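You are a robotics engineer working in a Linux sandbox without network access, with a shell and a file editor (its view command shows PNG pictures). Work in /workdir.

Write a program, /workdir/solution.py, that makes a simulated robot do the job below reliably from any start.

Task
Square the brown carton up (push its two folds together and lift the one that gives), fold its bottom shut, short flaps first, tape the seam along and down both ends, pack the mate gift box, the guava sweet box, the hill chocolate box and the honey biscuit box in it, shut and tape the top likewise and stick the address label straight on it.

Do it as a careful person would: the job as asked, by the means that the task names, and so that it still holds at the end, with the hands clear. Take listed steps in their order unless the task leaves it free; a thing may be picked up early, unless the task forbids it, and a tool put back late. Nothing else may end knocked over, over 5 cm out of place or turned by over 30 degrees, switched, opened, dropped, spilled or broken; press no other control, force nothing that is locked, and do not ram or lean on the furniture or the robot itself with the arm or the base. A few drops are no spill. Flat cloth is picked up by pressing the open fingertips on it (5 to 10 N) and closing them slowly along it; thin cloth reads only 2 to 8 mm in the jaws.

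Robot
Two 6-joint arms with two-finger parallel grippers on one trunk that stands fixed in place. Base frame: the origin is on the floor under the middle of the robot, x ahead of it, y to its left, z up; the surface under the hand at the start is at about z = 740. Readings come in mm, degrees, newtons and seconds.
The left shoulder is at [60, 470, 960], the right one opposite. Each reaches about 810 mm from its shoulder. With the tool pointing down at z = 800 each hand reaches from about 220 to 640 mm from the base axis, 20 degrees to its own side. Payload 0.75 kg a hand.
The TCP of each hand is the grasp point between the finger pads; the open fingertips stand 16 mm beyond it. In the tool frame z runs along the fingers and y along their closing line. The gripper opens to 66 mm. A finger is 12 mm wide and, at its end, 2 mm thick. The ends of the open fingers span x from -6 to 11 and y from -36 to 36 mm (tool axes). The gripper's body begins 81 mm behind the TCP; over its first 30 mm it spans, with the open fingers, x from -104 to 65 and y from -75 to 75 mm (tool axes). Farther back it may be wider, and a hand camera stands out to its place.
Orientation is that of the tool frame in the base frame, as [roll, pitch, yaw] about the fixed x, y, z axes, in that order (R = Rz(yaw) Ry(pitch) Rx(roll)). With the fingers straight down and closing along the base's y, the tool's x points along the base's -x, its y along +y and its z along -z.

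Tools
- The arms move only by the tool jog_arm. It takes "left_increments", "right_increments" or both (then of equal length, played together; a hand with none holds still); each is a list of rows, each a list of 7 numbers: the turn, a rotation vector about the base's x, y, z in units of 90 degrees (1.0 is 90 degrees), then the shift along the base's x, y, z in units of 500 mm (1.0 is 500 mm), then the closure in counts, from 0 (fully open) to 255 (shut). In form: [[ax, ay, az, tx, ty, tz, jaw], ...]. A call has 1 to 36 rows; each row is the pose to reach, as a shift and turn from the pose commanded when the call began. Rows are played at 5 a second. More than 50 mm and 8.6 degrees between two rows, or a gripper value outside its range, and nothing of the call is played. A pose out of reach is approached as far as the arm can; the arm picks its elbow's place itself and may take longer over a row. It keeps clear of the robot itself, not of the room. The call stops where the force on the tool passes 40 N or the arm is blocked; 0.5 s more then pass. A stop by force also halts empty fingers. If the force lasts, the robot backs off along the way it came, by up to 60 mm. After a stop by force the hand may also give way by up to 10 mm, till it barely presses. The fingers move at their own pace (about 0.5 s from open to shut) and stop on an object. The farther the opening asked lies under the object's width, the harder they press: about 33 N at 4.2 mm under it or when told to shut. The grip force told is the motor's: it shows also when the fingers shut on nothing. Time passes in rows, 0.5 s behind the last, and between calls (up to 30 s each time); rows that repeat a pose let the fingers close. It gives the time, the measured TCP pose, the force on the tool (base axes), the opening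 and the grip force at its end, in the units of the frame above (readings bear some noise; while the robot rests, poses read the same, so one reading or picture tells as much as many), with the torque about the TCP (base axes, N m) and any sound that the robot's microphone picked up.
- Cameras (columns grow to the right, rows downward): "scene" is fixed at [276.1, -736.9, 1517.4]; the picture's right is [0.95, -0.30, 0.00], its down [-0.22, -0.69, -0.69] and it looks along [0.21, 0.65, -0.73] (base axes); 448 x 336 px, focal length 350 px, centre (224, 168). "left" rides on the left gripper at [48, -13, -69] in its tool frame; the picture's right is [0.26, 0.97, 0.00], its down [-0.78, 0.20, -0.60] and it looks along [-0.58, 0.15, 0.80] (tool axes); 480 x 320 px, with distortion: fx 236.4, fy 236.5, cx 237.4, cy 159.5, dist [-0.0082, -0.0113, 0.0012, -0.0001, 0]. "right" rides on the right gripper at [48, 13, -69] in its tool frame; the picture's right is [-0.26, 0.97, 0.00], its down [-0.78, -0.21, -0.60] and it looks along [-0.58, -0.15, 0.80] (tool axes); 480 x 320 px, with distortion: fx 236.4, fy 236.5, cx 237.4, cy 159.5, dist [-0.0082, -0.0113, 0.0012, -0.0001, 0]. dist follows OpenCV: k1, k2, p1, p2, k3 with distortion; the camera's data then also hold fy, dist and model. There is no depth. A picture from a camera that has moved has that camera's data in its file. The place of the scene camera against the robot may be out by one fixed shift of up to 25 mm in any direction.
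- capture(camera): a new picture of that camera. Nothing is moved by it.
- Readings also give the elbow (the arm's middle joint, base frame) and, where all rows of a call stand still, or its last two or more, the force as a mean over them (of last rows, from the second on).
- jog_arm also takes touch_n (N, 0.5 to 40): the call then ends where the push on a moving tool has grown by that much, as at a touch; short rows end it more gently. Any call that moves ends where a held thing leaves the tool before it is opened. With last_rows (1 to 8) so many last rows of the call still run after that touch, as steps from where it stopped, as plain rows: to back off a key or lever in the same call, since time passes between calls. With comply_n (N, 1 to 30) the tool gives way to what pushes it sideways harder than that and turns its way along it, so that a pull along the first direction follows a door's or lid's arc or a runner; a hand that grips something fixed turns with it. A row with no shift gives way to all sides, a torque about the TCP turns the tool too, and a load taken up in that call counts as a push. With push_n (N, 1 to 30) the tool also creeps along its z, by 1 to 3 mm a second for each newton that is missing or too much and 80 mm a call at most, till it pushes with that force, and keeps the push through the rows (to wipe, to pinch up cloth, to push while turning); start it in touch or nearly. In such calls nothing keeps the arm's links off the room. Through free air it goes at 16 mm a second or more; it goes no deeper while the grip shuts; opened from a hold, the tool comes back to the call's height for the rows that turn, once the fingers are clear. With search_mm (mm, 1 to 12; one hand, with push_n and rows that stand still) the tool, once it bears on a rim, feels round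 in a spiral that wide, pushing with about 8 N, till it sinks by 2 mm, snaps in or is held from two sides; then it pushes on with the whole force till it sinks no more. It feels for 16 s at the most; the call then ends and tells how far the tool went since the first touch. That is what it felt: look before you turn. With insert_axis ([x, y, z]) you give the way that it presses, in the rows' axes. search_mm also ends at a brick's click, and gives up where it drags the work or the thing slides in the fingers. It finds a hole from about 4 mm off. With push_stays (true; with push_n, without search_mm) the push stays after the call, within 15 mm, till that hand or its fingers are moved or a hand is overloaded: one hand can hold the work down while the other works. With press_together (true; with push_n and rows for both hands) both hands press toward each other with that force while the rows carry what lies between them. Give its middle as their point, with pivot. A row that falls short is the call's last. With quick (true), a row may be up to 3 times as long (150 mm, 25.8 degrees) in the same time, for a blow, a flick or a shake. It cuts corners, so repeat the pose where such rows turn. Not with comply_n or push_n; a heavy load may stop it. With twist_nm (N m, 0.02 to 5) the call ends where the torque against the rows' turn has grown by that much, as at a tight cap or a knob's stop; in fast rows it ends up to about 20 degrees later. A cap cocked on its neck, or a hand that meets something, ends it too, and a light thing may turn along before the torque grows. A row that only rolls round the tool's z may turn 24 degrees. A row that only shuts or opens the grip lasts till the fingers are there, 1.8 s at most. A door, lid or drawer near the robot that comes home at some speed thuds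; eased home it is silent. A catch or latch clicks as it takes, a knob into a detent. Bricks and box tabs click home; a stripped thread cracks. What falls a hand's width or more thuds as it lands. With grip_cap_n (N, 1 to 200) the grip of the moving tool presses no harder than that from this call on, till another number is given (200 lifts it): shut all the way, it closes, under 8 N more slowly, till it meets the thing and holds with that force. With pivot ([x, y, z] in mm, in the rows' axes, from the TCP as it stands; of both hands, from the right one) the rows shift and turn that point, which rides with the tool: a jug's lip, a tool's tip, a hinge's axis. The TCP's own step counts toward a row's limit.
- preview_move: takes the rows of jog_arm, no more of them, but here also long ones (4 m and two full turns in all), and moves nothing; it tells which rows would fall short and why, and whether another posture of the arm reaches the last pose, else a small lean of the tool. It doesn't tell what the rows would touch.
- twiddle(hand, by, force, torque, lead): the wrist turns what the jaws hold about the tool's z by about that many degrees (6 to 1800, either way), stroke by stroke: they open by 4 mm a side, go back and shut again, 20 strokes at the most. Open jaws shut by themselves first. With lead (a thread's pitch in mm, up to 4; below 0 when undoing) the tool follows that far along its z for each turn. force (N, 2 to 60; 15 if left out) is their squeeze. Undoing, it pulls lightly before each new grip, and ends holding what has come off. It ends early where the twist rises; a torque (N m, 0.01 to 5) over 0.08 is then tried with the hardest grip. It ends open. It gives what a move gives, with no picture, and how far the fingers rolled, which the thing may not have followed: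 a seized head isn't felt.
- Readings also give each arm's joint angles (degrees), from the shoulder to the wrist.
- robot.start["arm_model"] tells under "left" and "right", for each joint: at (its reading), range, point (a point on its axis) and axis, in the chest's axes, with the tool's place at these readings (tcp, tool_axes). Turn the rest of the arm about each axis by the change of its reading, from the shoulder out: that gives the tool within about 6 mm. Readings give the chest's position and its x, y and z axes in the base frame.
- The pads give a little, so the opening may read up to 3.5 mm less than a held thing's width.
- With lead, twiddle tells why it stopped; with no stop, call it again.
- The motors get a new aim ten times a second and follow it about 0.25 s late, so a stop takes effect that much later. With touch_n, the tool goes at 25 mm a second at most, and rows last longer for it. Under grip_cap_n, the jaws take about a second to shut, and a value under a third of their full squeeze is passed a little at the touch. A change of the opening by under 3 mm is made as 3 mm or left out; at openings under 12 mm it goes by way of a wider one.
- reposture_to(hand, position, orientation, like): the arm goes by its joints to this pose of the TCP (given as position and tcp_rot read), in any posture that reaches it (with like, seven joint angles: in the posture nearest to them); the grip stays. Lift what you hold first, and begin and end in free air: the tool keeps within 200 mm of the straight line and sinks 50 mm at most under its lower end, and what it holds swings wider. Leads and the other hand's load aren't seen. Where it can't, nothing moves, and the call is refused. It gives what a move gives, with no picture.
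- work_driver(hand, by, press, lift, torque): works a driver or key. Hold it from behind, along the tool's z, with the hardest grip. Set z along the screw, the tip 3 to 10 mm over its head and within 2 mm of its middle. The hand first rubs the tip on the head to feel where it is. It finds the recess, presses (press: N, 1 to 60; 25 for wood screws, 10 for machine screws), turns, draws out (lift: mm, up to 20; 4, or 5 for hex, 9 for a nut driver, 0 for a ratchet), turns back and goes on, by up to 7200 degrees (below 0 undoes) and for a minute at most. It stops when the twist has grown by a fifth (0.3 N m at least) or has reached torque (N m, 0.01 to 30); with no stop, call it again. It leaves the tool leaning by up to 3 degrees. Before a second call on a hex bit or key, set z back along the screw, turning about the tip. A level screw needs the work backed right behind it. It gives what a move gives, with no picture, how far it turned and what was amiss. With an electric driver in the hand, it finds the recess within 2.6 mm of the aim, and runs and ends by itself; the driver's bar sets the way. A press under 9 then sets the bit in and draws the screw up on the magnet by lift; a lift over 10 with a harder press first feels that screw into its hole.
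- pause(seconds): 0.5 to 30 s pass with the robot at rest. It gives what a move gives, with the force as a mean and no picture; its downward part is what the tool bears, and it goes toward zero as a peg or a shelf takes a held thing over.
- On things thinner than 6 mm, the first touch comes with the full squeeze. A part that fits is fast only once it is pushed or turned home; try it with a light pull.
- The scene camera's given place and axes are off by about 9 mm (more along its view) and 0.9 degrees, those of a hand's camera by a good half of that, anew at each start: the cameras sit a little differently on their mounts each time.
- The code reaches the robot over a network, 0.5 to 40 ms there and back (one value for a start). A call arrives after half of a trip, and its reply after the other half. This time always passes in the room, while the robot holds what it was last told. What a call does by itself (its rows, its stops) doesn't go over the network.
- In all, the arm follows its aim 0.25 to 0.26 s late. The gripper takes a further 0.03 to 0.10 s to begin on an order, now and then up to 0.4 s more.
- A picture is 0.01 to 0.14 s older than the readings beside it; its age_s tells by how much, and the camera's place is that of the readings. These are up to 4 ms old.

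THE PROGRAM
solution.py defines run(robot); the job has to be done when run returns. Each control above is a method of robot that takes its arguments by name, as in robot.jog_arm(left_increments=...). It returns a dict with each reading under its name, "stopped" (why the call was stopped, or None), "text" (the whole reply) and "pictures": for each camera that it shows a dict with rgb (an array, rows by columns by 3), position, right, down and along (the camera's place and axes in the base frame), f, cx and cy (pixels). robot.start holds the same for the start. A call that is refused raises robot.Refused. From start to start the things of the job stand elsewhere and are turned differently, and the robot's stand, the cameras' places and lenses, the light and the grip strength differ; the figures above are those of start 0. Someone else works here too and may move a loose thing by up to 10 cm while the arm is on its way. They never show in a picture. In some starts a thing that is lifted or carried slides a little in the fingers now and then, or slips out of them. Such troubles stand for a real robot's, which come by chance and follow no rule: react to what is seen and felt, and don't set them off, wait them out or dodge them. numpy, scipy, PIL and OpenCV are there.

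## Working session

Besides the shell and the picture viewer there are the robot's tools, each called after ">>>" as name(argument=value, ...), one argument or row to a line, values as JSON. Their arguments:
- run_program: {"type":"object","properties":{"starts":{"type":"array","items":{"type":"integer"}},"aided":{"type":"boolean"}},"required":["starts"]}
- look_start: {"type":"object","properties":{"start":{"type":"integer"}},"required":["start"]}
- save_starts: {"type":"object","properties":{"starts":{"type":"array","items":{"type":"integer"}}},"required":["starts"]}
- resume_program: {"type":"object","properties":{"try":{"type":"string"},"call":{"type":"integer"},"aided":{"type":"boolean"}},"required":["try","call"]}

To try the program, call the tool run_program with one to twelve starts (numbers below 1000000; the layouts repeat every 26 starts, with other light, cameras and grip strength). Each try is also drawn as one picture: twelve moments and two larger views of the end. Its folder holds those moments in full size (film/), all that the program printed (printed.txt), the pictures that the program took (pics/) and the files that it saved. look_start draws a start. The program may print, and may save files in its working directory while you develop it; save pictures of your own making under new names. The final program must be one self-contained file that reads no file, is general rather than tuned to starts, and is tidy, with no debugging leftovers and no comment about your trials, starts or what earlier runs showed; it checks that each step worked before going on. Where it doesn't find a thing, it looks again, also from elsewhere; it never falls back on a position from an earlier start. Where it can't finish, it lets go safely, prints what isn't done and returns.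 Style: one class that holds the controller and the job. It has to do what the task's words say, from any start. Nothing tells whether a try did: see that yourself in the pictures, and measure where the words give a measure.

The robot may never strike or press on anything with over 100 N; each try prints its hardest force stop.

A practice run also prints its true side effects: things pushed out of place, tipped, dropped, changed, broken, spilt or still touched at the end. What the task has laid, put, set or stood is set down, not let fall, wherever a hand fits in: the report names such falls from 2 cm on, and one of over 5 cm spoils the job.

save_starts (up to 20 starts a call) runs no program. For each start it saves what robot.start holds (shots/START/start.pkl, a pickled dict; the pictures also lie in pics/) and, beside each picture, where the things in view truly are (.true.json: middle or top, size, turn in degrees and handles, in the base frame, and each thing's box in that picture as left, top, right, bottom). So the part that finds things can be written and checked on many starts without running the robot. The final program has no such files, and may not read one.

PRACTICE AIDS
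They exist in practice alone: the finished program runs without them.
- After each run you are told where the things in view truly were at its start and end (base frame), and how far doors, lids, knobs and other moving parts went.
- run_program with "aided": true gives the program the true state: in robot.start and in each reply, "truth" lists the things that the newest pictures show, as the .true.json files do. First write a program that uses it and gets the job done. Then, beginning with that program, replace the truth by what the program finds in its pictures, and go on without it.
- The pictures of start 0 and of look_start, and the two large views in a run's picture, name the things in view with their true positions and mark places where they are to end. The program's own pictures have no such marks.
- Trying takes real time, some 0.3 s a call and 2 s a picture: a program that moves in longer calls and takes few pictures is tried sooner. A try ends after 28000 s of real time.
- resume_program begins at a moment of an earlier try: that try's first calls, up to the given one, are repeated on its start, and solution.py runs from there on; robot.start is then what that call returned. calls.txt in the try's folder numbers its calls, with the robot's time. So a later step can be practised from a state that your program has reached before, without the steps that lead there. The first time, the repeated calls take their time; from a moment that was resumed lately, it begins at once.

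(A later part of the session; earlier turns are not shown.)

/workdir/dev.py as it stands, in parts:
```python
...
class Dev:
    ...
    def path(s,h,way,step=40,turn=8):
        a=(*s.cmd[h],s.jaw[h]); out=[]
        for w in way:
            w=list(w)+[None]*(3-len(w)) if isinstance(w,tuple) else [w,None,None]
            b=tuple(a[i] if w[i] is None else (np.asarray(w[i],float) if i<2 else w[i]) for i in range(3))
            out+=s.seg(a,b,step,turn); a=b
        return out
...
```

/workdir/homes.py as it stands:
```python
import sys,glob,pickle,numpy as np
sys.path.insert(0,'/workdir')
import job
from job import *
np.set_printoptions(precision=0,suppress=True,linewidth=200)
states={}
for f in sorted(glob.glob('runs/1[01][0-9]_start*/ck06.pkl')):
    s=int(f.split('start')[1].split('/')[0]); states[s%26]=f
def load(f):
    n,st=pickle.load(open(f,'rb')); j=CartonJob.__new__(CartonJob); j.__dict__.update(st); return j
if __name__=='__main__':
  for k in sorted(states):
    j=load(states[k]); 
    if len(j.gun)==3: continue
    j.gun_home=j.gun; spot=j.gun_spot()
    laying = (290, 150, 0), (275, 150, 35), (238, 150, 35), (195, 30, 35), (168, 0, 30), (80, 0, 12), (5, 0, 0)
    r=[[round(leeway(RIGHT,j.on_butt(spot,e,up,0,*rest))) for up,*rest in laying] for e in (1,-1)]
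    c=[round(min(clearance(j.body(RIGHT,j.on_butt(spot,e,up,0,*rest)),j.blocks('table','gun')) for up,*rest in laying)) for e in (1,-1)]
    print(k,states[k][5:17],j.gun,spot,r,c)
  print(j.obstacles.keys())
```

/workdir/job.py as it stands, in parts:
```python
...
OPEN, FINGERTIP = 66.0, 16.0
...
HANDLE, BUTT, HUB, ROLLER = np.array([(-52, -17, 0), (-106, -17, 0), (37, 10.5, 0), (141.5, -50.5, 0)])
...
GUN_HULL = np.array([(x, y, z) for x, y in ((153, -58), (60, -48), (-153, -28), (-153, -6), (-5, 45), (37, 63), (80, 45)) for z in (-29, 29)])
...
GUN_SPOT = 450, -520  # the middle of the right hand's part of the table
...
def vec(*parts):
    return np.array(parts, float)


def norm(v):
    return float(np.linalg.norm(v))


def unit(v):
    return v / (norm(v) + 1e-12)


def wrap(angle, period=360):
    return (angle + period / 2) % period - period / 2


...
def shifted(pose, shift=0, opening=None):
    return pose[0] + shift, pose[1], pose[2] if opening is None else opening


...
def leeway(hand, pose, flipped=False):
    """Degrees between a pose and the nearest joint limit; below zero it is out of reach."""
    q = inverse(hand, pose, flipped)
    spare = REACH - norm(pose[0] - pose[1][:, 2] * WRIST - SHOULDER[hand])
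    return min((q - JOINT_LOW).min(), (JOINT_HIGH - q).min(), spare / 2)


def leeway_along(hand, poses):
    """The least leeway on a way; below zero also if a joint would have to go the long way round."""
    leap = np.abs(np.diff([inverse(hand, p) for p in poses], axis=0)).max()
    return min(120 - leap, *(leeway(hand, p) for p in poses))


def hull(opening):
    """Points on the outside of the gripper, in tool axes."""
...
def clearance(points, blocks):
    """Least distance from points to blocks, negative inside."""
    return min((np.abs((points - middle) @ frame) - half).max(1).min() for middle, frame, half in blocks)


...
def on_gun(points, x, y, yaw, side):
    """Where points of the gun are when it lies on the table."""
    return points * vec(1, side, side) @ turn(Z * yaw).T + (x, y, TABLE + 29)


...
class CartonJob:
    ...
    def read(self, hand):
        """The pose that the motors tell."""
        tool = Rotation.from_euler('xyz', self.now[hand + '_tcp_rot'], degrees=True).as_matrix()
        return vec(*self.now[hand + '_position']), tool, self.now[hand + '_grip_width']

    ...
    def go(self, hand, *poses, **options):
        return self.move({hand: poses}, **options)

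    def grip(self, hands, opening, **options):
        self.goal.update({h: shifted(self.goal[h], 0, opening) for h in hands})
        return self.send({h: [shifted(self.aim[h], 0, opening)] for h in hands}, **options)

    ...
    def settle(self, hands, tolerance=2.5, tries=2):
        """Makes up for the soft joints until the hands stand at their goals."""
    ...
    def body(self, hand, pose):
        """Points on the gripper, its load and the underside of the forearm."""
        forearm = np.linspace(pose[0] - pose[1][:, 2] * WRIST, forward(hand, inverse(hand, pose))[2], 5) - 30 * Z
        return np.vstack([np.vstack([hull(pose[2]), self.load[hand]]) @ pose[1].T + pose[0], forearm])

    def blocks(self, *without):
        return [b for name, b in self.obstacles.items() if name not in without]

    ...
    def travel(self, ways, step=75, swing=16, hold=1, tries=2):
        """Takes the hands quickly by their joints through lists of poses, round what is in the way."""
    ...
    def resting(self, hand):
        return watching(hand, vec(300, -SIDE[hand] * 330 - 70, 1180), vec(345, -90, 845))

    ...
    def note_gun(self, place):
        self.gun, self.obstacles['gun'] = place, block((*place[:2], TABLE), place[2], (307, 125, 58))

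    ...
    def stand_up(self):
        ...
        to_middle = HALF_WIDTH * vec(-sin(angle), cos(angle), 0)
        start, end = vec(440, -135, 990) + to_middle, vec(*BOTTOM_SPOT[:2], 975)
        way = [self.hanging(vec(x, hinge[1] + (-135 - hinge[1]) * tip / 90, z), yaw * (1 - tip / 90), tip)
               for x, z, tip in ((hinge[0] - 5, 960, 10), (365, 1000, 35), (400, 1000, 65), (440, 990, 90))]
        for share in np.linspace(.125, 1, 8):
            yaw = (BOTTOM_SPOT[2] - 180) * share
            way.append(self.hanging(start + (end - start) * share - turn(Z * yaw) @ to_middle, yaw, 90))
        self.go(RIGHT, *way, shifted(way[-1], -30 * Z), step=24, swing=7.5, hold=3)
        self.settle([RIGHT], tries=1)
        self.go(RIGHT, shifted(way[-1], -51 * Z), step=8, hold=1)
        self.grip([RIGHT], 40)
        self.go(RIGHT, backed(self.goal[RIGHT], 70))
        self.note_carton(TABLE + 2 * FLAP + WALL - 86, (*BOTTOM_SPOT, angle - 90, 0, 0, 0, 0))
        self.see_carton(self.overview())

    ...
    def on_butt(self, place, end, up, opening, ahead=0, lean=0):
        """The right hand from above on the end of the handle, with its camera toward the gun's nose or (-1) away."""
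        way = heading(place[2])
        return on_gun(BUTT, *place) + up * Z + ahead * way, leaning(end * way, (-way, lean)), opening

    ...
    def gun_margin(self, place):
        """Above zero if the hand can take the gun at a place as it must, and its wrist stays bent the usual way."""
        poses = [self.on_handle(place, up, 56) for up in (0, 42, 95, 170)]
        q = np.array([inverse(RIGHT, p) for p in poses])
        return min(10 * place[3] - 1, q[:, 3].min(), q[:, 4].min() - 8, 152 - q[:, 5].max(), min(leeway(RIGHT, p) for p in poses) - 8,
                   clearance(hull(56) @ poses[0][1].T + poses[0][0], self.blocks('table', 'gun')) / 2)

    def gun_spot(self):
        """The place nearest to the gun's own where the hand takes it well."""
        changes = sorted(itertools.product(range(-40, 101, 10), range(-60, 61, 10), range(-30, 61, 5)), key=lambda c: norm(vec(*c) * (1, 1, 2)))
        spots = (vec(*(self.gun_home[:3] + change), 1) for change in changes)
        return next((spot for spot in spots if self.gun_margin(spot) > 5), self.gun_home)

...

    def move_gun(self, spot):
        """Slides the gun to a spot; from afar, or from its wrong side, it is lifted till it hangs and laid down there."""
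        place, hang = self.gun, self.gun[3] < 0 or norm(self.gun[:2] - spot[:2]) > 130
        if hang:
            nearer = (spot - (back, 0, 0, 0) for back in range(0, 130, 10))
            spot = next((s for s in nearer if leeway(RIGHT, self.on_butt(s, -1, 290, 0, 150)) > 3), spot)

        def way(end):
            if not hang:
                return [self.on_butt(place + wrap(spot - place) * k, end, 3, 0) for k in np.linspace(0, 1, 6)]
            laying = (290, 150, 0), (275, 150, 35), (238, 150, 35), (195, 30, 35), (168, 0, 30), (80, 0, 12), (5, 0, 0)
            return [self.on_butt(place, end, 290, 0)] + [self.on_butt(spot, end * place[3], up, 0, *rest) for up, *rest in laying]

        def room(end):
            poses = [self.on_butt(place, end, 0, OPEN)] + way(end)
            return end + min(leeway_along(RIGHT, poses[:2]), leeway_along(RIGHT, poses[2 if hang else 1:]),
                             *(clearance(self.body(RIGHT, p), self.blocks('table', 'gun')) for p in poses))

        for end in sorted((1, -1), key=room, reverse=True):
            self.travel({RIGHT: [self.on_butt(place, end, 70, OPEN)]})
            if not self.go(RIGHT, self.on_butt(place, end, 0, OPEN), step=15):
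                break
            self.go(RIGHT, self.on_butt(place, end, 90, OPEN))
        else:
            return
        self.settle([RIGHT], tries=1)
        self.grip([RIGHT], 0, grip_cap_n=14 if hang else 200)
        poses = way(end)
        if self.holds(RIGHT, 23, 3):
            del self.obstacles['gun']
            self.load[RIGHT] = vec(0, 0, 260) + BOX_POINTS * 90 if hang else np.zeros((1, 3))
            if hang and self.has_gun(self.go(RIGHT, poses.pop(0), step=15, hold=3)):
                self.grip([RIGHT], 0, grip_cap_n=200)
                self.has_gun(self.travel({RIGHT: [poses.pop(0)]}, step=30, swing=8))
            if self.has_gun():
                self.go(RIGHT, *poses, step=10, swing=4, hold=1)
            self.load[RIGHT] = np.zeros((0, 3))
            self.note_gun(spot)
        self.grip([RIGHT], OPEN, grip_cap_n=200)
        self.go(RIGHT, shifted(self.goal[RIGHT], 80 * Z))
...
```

>>> resume_program(
  try="105_start34",
  call=159,
  aided=true,
)

```text
start 34: the program ran to its end; ended at 393 s after 106 calls; force stops 0; side effects: none; picture: runs/124_start34/film.png
truly, at the start (base frame, mm): brown carton middle [380.0, -300.0, 742.0], turned -79.0 degrees; mate gift box middle [313.0, -84.0, 760.0], turned 12.0 degrees; brown carton inside top [336.0, -309.0, 828.0], turned -79.0 degrees; guava sweet box middle [387.0, 151.0, 757.0], turned 157.0 degrees; hill chocolate box middle [454.0, -103.0, 753.0], turned -156.0 degrees; honey biscuit box middle [456.0, 20.0, 760.0], turned 30.0 degrees; address label middle [613.0, -59.0, 815.0], turned -62.0 degrees; brown carton left wall middle [373.0, -266.0, 749.0], turned to 2.0 degrees (shut 90.0, open 0.0); brown carton front top flap middle [472.0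, -282.0, 742.0], turned to 0.0 degrees (shut 90.0, open 0.0); brown carton back wall middle [413.0, -467.0, 752.0], turned to 178.0 degrees (shut 90.0, open 0.0); brown carton left top flap middle [462.0, -248.0, 749.0], turned to 0.0 degrees (shut 90.0, open 0.0); brown carton back top flap middle [505.0, -449.0, 752.0], turned to 0.0 degrees (shut 90.0, open 0.0); brown carton front bottom flap middle [288.0, -318.0, 742.0], turned to 0.0 degrees (shut 90.0, open 0.0); brown carton left bottom flap middle [285.0, -283.0, 749.0], turned to 0.0 degrees (shut 90.0, open 0.0); brown carton back bottom flap middle [321.0, -485.0, 752.0], turned to 0.0 degrees (shut 90.0, open 0.0); brown carton right bottom flap middle [332.0, -519.0, 745.0], turned to -0.0 degrees (shut 90.0, open 0.0)
truly, at the end (base frame, mm): brown carton middle [423.0, -20.0, 876.0], turned 154.0 degrees; mate gift box middle [565.0, 164.0, 760.0], turned 89.0 degrees; guava sweet box middle [294.0, 162.0, 757.0], turned 89.0 degrees; honey biscuit box middle [474.0, 147.0, 760.0], turned 89.0 degrees; address label middle [613.0, -59.0, 815.0], turned -62.0 degrees; brown carton front bottom flap middle [409.0, -48.0, 957.0], turned to 46.0 degrees (shut 90.0, open 0.0); red tape gun middle [625.0, -565.0, 769.0], turned 133.0 degrees; brown carton right bottom flap middle [311.0, -64.0, 924.0], turned to 88.8 degrees (shut 90.0, open 0.0); brown carton right wall middle [272.0, -44.0, 876.0], turned to 87.7 degrees (shut 90.0, open 0.0); brown carton back bottom flap middle [355.0, -146.0, 957.0], turned to 45.7 degrees (shut 90.0, open 0.0); brown carton left bottom flap middle [454.0, -130.0, 924.0], turned to 88.8 degrees (shut 90.0, open 0.0); brown carton front top flap middle [422.0,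 -21.0, 783.0], turned to 1.5 degrees (shut 90.0, open 0.0); brown carton right top flap middle [273.0, -44.0, 787.0], turned to -0.0 degrees (shut 90.0, open 0.0); leaflet middle [828.0, -405.0, 873.0], turned -87.0 degrees; brown carton back wall middle [342.0, -174.0, 876.0], turned to 92.3 degrees (shut 90.0, open 0.0); brown carton left wall middle [492.0, -150.0, 876.0], turned to 87.7 degrees (shut 90.0, open 0.0)
truly, parts that move: brown carton left wall turns from 90 (shut) to 0 (open) degrees: 2 at the start, 2 to 87.7 on the way, 87.7 at the end; brown carton front top flap turns from 90 (shut) to 0 (open) degrees: 0 at the start, 0 to 1.5 on the way, 1.5 at the end; brown carton back wall turns from 90 (shut) to 0 (open) degrees: 178 at the start, 92.3 to 178 on the way, 92.3 at the end; brown carton left top flap turns from 90 (shut) to 0 (open) degrees: 0 at the start, 0 to 0 on the way, 0 at the end; brown carton back top flap turns from 90 (shut) to 0 (open) degrees: 0 at the start, 0 to 1.6 on the way, 1.6 at the end; brown carton front bottom flap turns from 90 (shut) to 0 (open) degrees: 0 at the start, 0 to 46 on the way, 46 at the end; brown carton left bottom flap turns from 90 (shut) to 0 (open) degrees: 0 at the start, 0 to 88.8 on the way, 88.8 at the end; brown carton back bottom flap turns from 90 (shut) to 0 (open) degrees: 0 at the start, 0 to 45.7 on the way, 45.7 at the end
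0.7 ([572.0, -570.0, 771.0], -106.0, 1)
taken 185
1 ([514.0, -517.0, 769.0], 179.0, 0)
taken 217
1.25 ([433.0, -386.0, 828.0], 95.0, 63)
taken 234
0.85 ([342.0, -386.0, 786.0], 173.0, 21)
taken 253
1.1 None
FAILED at call 264 n f
    j.go(RIGHT, shifted(j.goal[RIGHT], 50 * Z, OPEN)); j.see_carton(j.overview()); j.take_gun(); say('taken',j.robot.n)
                                                                                   ~~~~~~~~~~^^
  File "/workdir/job.py", line 1562, in take_gun
    self.move_gun(self.gun_spot())
    ~~~~~~~~~~~~~^^^^^^^^^^^^^^^^^
  File "/workdir/job.py", line 1511, in move_gun
    self.travel({RIGHT: [self.on_butt(place, end, 70, OPEN)]})
    ~~~~~~~~~~~^^^^^^^^^^^^^^^^^^^^^^^^^^^^^^^^^^^^^^^^^^^^^^^
  File "/workdir/job.py", line 529, in travel
    raise RuntimeError(f'the {hand} hand does not reach {pose[0].round()}')
RuntimeError: the right hand does not reach [ 705. -627.  839.]
```

```bash
cd /workdir; cp job_119.py solution.py; d=$(ls -d runs/1[2-9]*_start34 | tail -1); grep "^#.*\(tip_gun\|move_gun\|lift_gun\)" $d/log.txt | grep -o "^#[0-9]*\|tip_gun\|move_gun\|lift_gun" | paste - - | awk '$2!=l{printf "%s %s; ",$1,$2} {l=$2}'; grep "taped" $d/log.txt
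```

```text
#171 move_gun; #180 lift_gun; #197 move_gun; #212 lift_gun; 
```

```bash
cd /workdir; PYTHONPATH=. python - <<'E'
import re
s=open('src/g_tape.py').read()
a=s.index("    def move_gun(self, spot):"); b=s.index("        self.settle([RIGHT], tries=1)\n        self.grip([RIGHT], 0, grip_cap_n=14 if hang")
s=s[:a]+'''    def move_gun(self, spot):
        """Slides the gun to a spot; from afar, or from its wrong side, it is lifted till it hangs and laid down there.

        One that only a leaning hand reaches is just drawn nearer."""
        def reach(*grip):
            return min(3, max(leeway(RIGHT, self.on_butt(grip[0], end, *grip[1:])) for end in (1, -1)))

        def way(end):
            if not hang:
                return [self.on_butt(place + wrap(spot - place) * k, end, 3, 0, 0, lean) for k in np.linspace(0, 1, 6)]
            laying = (290, 150, 0), (275, 150, 35), (238, 150, 35), (195, 30, 35), (168, 0, 30), (80, 0, 12), (5, 0, 0)
            return [self.on_butt(place, end, 290, 0)] + [self.on_butt(spot, end * place[3], up, 0, *rest) for up, *rest in laying]

        def room(end):
            poses = [self.on_butt(place, end, 0, OPEN, 0, lean)] + way(end)
            return end + min(leeway_along(RIGHT, poses[:2]), leeway_along(RIGHT, poses[2 if hang else 1:]),
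                             *(clearance(self.body(RIGHT, p), self.blocks('table', 'gun')) for p in poses))

        place, hang = self.gun, self.gun[3] < 0 or norm(self.gun[:2] - spot[:2]) > 130
        lean = max((0, 20, -20, 40, -40), key=lambda lean: reach(place, 70, 0, 0, lean))
        if lean or hang and reach(place, 290, 0) < 0:
            hang, spot = False, place + (*(110 * unit(GUN_SPOT - on_gun(BUTT, *place)[:2])), 0, 0)
        elif hang:
            spot = max((spot - (back, 0, 0, 0) for back in range(0, 130, 10)), key=lambda spot: reach(spot, 290, 0, 150))
        for end in sorted((1, -1), key=room, reverse=True):
            self.travel({RIGHT: [self.on_butt(place, end, 70, OPEN, 0, lean)]})
            if not self.go(RIGHT, self.on_butt(place, end, 0, OPEN, 0, lean), step=15):
                break
            self.go(RIGHT, self.on_butt(place, end, 90, OPEN, 0, lean))
        else:
            return
'''+s[b:]
s=s.replace('''        def reach(*grip):
            return min(3, max(leeway(RIGHT, self.on_butt(grip[0], end, *grip[1:])) for end in (1, -1)))
''','''        def reach(place, up, ahead=0, lean=0):
            return min(3, max(leeway(RIGHT, self.on_butt(place, end, up, 0, ahead, lean)) for end in (1, -1)))
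''').replace("reach(place, 70, 0, 0, lean)","reach(place, 70, lean=lean)").replace("reach(place, 290, 0) < 0","reach(place, 290) < 0").replace("reach(spot, 290, 0, 150)","reach(spot, 290, 150)")
open('src/g_tape.py','w').write(s)
E
sh build.sh; sed -n '/def move_gun/,/def lift_gun/p' job.py | tail -20; cat > movetest.py <<'E'
import sys; sys.path.insert(0,'/workdir')
from job import *
from homes import load
from multiprocessing import Pool
j=load('runs/105_start34/ck06.pkl'); j.load[RIGHT]=np.zeros((0,3)); j.gun_home=j.gun.copy(); SP=j.gun_spot()
def sim(place):
    if clearance(on_gun(GUN_HULL,*place),j.blocks('gun','table'))<0 or on_gun(GUN_HULL,*place)[:,0].max()>790: return ' '
    worst=[99,99]
    def chk(*ps):
        for p in ps:
            worst[0]=min(worst[0],leeway(RIGHT,p)); worst[1]=min(worst[1],clearance(hull(p[2])@p[1].T+p[0],j.blocks('gun','table')))
    j.travel=lambda w,**k:chk(*w[RIGHT]); j.go=lambda h,*p,**k:chk(*p[:1] if p[0] is None else [q for q in p if q[0][2]<1200 or 1]) ; j.settle=lambda *a,**k:None; j.grip=lambda *a,**k:None; j.holds=lambda *a:True
    j.note_gun(place); j.goal[RIGHT]=j.resting(RIGHT); j.goal[RIGHT]=shifted(j.goal[RIGHT],-100*Z)
    for n in range(6):
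        if j.gun_margin(j.gun)>0: break
        j.move_gun(SP)
    return 'R' if worst[0]<-8 else 'c' if worst[1]<-5 else str(n)
def row(a):
    side,x=a; return '%2d %d  '%a+' |'.join(''.join(sim(vec(x,y,a,side)) for a in range(-180,180,30)) for y in (-320,-400,-500,-600,-700))
print('\n'.join(Pool(4).map(row,list(itertools.product((1,-1),(300,380,460,540,620,680))))))
E
python movetest.py
```

```text
            self.go(RIGHT, self.on_butt(place, end, 90, OPEN, 0, lean))
        else:
            return
        self.settle([RIGHT], tries=1)
        self.grip([RIGHT], 0, grip_cap_n=14 if hang else 200)
        poses = way(end)
        if self.holds(RIGHT, 23, 3):
            del self.obstacles['gun']
            self.load[RIGHT] = vec(0, 0, 260) + BOX_POINTS * 90 if hang else np.zeros((1, 3))
            if hang and self.has_gun(self.go(RIGHT, poses.pop(0), step=15, hold=3)):
                self.grip([RIGHT], 0, grip_cap_n=200)
                self.has_gun(self.travel({RIGHT: [poses.pop(0)]}, step=30, swing=8))
            if self.has_gun():
                self.go(RIGHT, *poses, step=10, swing=4, hold=1)
            self.load[RIGHT] = np.zeros((0, 3))
            self.note_gun(spot)
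        self.grip([RIGHT], OPEN, grip_cap_n=200)
        self.go(RIGHT, shifted(self.goal[RIGHT], 80 * Z))

    def lift_gun(self):
 1 300     cc     00 |   1c   1000 |   1c   0000 | 111c  10000 |111111000001
 1 380  0c  c1110  0 |011111110000 |111111110000 |111111100000 |111111000011
 1 460  12c  11000 1 |111111100000 |111111100001 |111111000011 |111111000111
 1 540  232c c10001  |222111100011 |222111100011 |211111000112 |221111001122
 1 620  333321100122 |333221100122 |322211100122 |222111001122 |32211100RR23
 1 680    RRc2   RR  |  3R22   RR  |  3R22   RR  |  RR22   RR  |  RR22   RR 
-1 300   1  1    1   | 1111   c1   | 1111   c1   |11111  c11   |11111 1111 1
-1 380  1c   111  11 |111111111111 |111111111111 |111111111111 |111111111111
-1 460  22c  c11  11 |121111111111 |111111111111 |211111111112 |221111111222
-1 540  3332 c111 22 |222211111122 |222111111122 |222111111222 |322211112233
-1 620  333322111223 |333321111223 |333221111223 |333221112233 |3RR221122333
-1 680    RR   22RR  |  RR   22R3  |  RR   22R3  |  RR   22RR  |  RR   2RRR 
```

```bash
cd /workdir && ls && wc job.py solution.py job_119.py && cmp solution.py job_119.py && cat stage_drop2.py && cat build.sh && ls src
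```

```text
__pycache__
build.sh
calib.py
calib2.py
calib3.py
calres.pkl
calres2.pkl
cam.py
clr.py
colst.py
colst2.py
crop.py
dev.py
devrun.py
dry.py
ed.py
fartest.py
fric.py
fric2.py
fric3.py
gf.py
gm.py
grip_view.py
homes.py
job.py
job_098.py
job_101.py
job_102.py
job_104.py
job_105.py
job_106.py
job_119.py
kin.py
lg.py
mall.sh
mock.py
mont.py
movetest.py
off.py
ovl.py
ow.sh
pics
runs
sag.py
sag2.py
seq.py
shots
solution.py
sq.sh
src
src_088
src_094
src_098
src_101
src_101b
src_102
src_104
src_105
src_106
src_119
stage_drop.py
stage_drop2.py
start0
stiff.py
stiff2.py
t1.py
t122.py
t123.py
t2.py
t_box.py
t_cal.py
t_gun.py
t_gun2.py
t_leaf.py
t_ped.py
t_sw.py
t_up.py
t_up2.py
t_via.py
tf.py
tiptest.py
tp.sh
tq.sh
tr.py
tr10.py
tr11.py
tr12.py
tr2.py
tr3.py
tr4.py
tr5.py
tr6.py
tr7.py
tr8.py
tr9.py
view
vis.py
vv.py
vw.py
  1966  14090 109269 job.py
  1930  13740 106940 solution.py
  1930  13740 106940 job_119.py
  5826  41570 323149 total
import sys; sys.path.insert(0,"/workdir")
from devrun import *
def run(robot):
    j=middle(robot,105,6,159); j.robot.more='gun'
    j.gun_home=j.gun.copy(); j.load[RIGHT]=(GUN_HULL-GUN_GRIP)@GUN_SAG; j.obstacles.pop('gun',None)
    for h in HANDS: j.command[h]=shifted(j.command[h],0,0 if h==RIGHT else OPEN); j.take_up(h,j.command[h])
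    def f():
        close_by = vec(290, -450, 1060), turn(Z * -50) @ turn(Y * 70) @ turn(X * 90) @ GUN_SAG, 0
        for share in (.7,1,1.25,.85,1.1,.5,.7,1):
            a=j.on_handle(j.gun,170,0); b=j.rolling(-168,45,74)
            j.travel({RIGHT:[between(a,close_by,share)] if share<=1 else [close_by,between(close_by,b,share-1)]},step=36,swing=9); j.grip([RIGHT],OPEN); j.has_gun('slip')
            j.peek(); g=j.robot.fresh.get('red tape gun'); say(share,g and (g['centre'],g['yaw'],g['tilt']))
            j.gun = vec(*(j.pose(RIGHT)[0] + j.pose(RIGHT)[1] @ GUN_SAG.T @ -GUN_GRIP)[:2], 0, 0)
            j.go(RIGHT, shifted(j.goal[RIGHT], 50 * Z, OPEN)); j.see_carton(j.overview()); j.take_gun(); say('taken',j.robot.n)
        j.put_gun(); j.see_carton(j.overview()); j.tape(j.spot_near(BOTTOM_SPOT),60)
    guarded(j,f)
cd /workdir; cat src/[a-z]_*.py > job.py
a_head.py
b_move.py
c_see.py
d_start.py
e_open.py
f_flaps.py
g_tape.py
h_pack.py
i_label.py
z_tail.py
```

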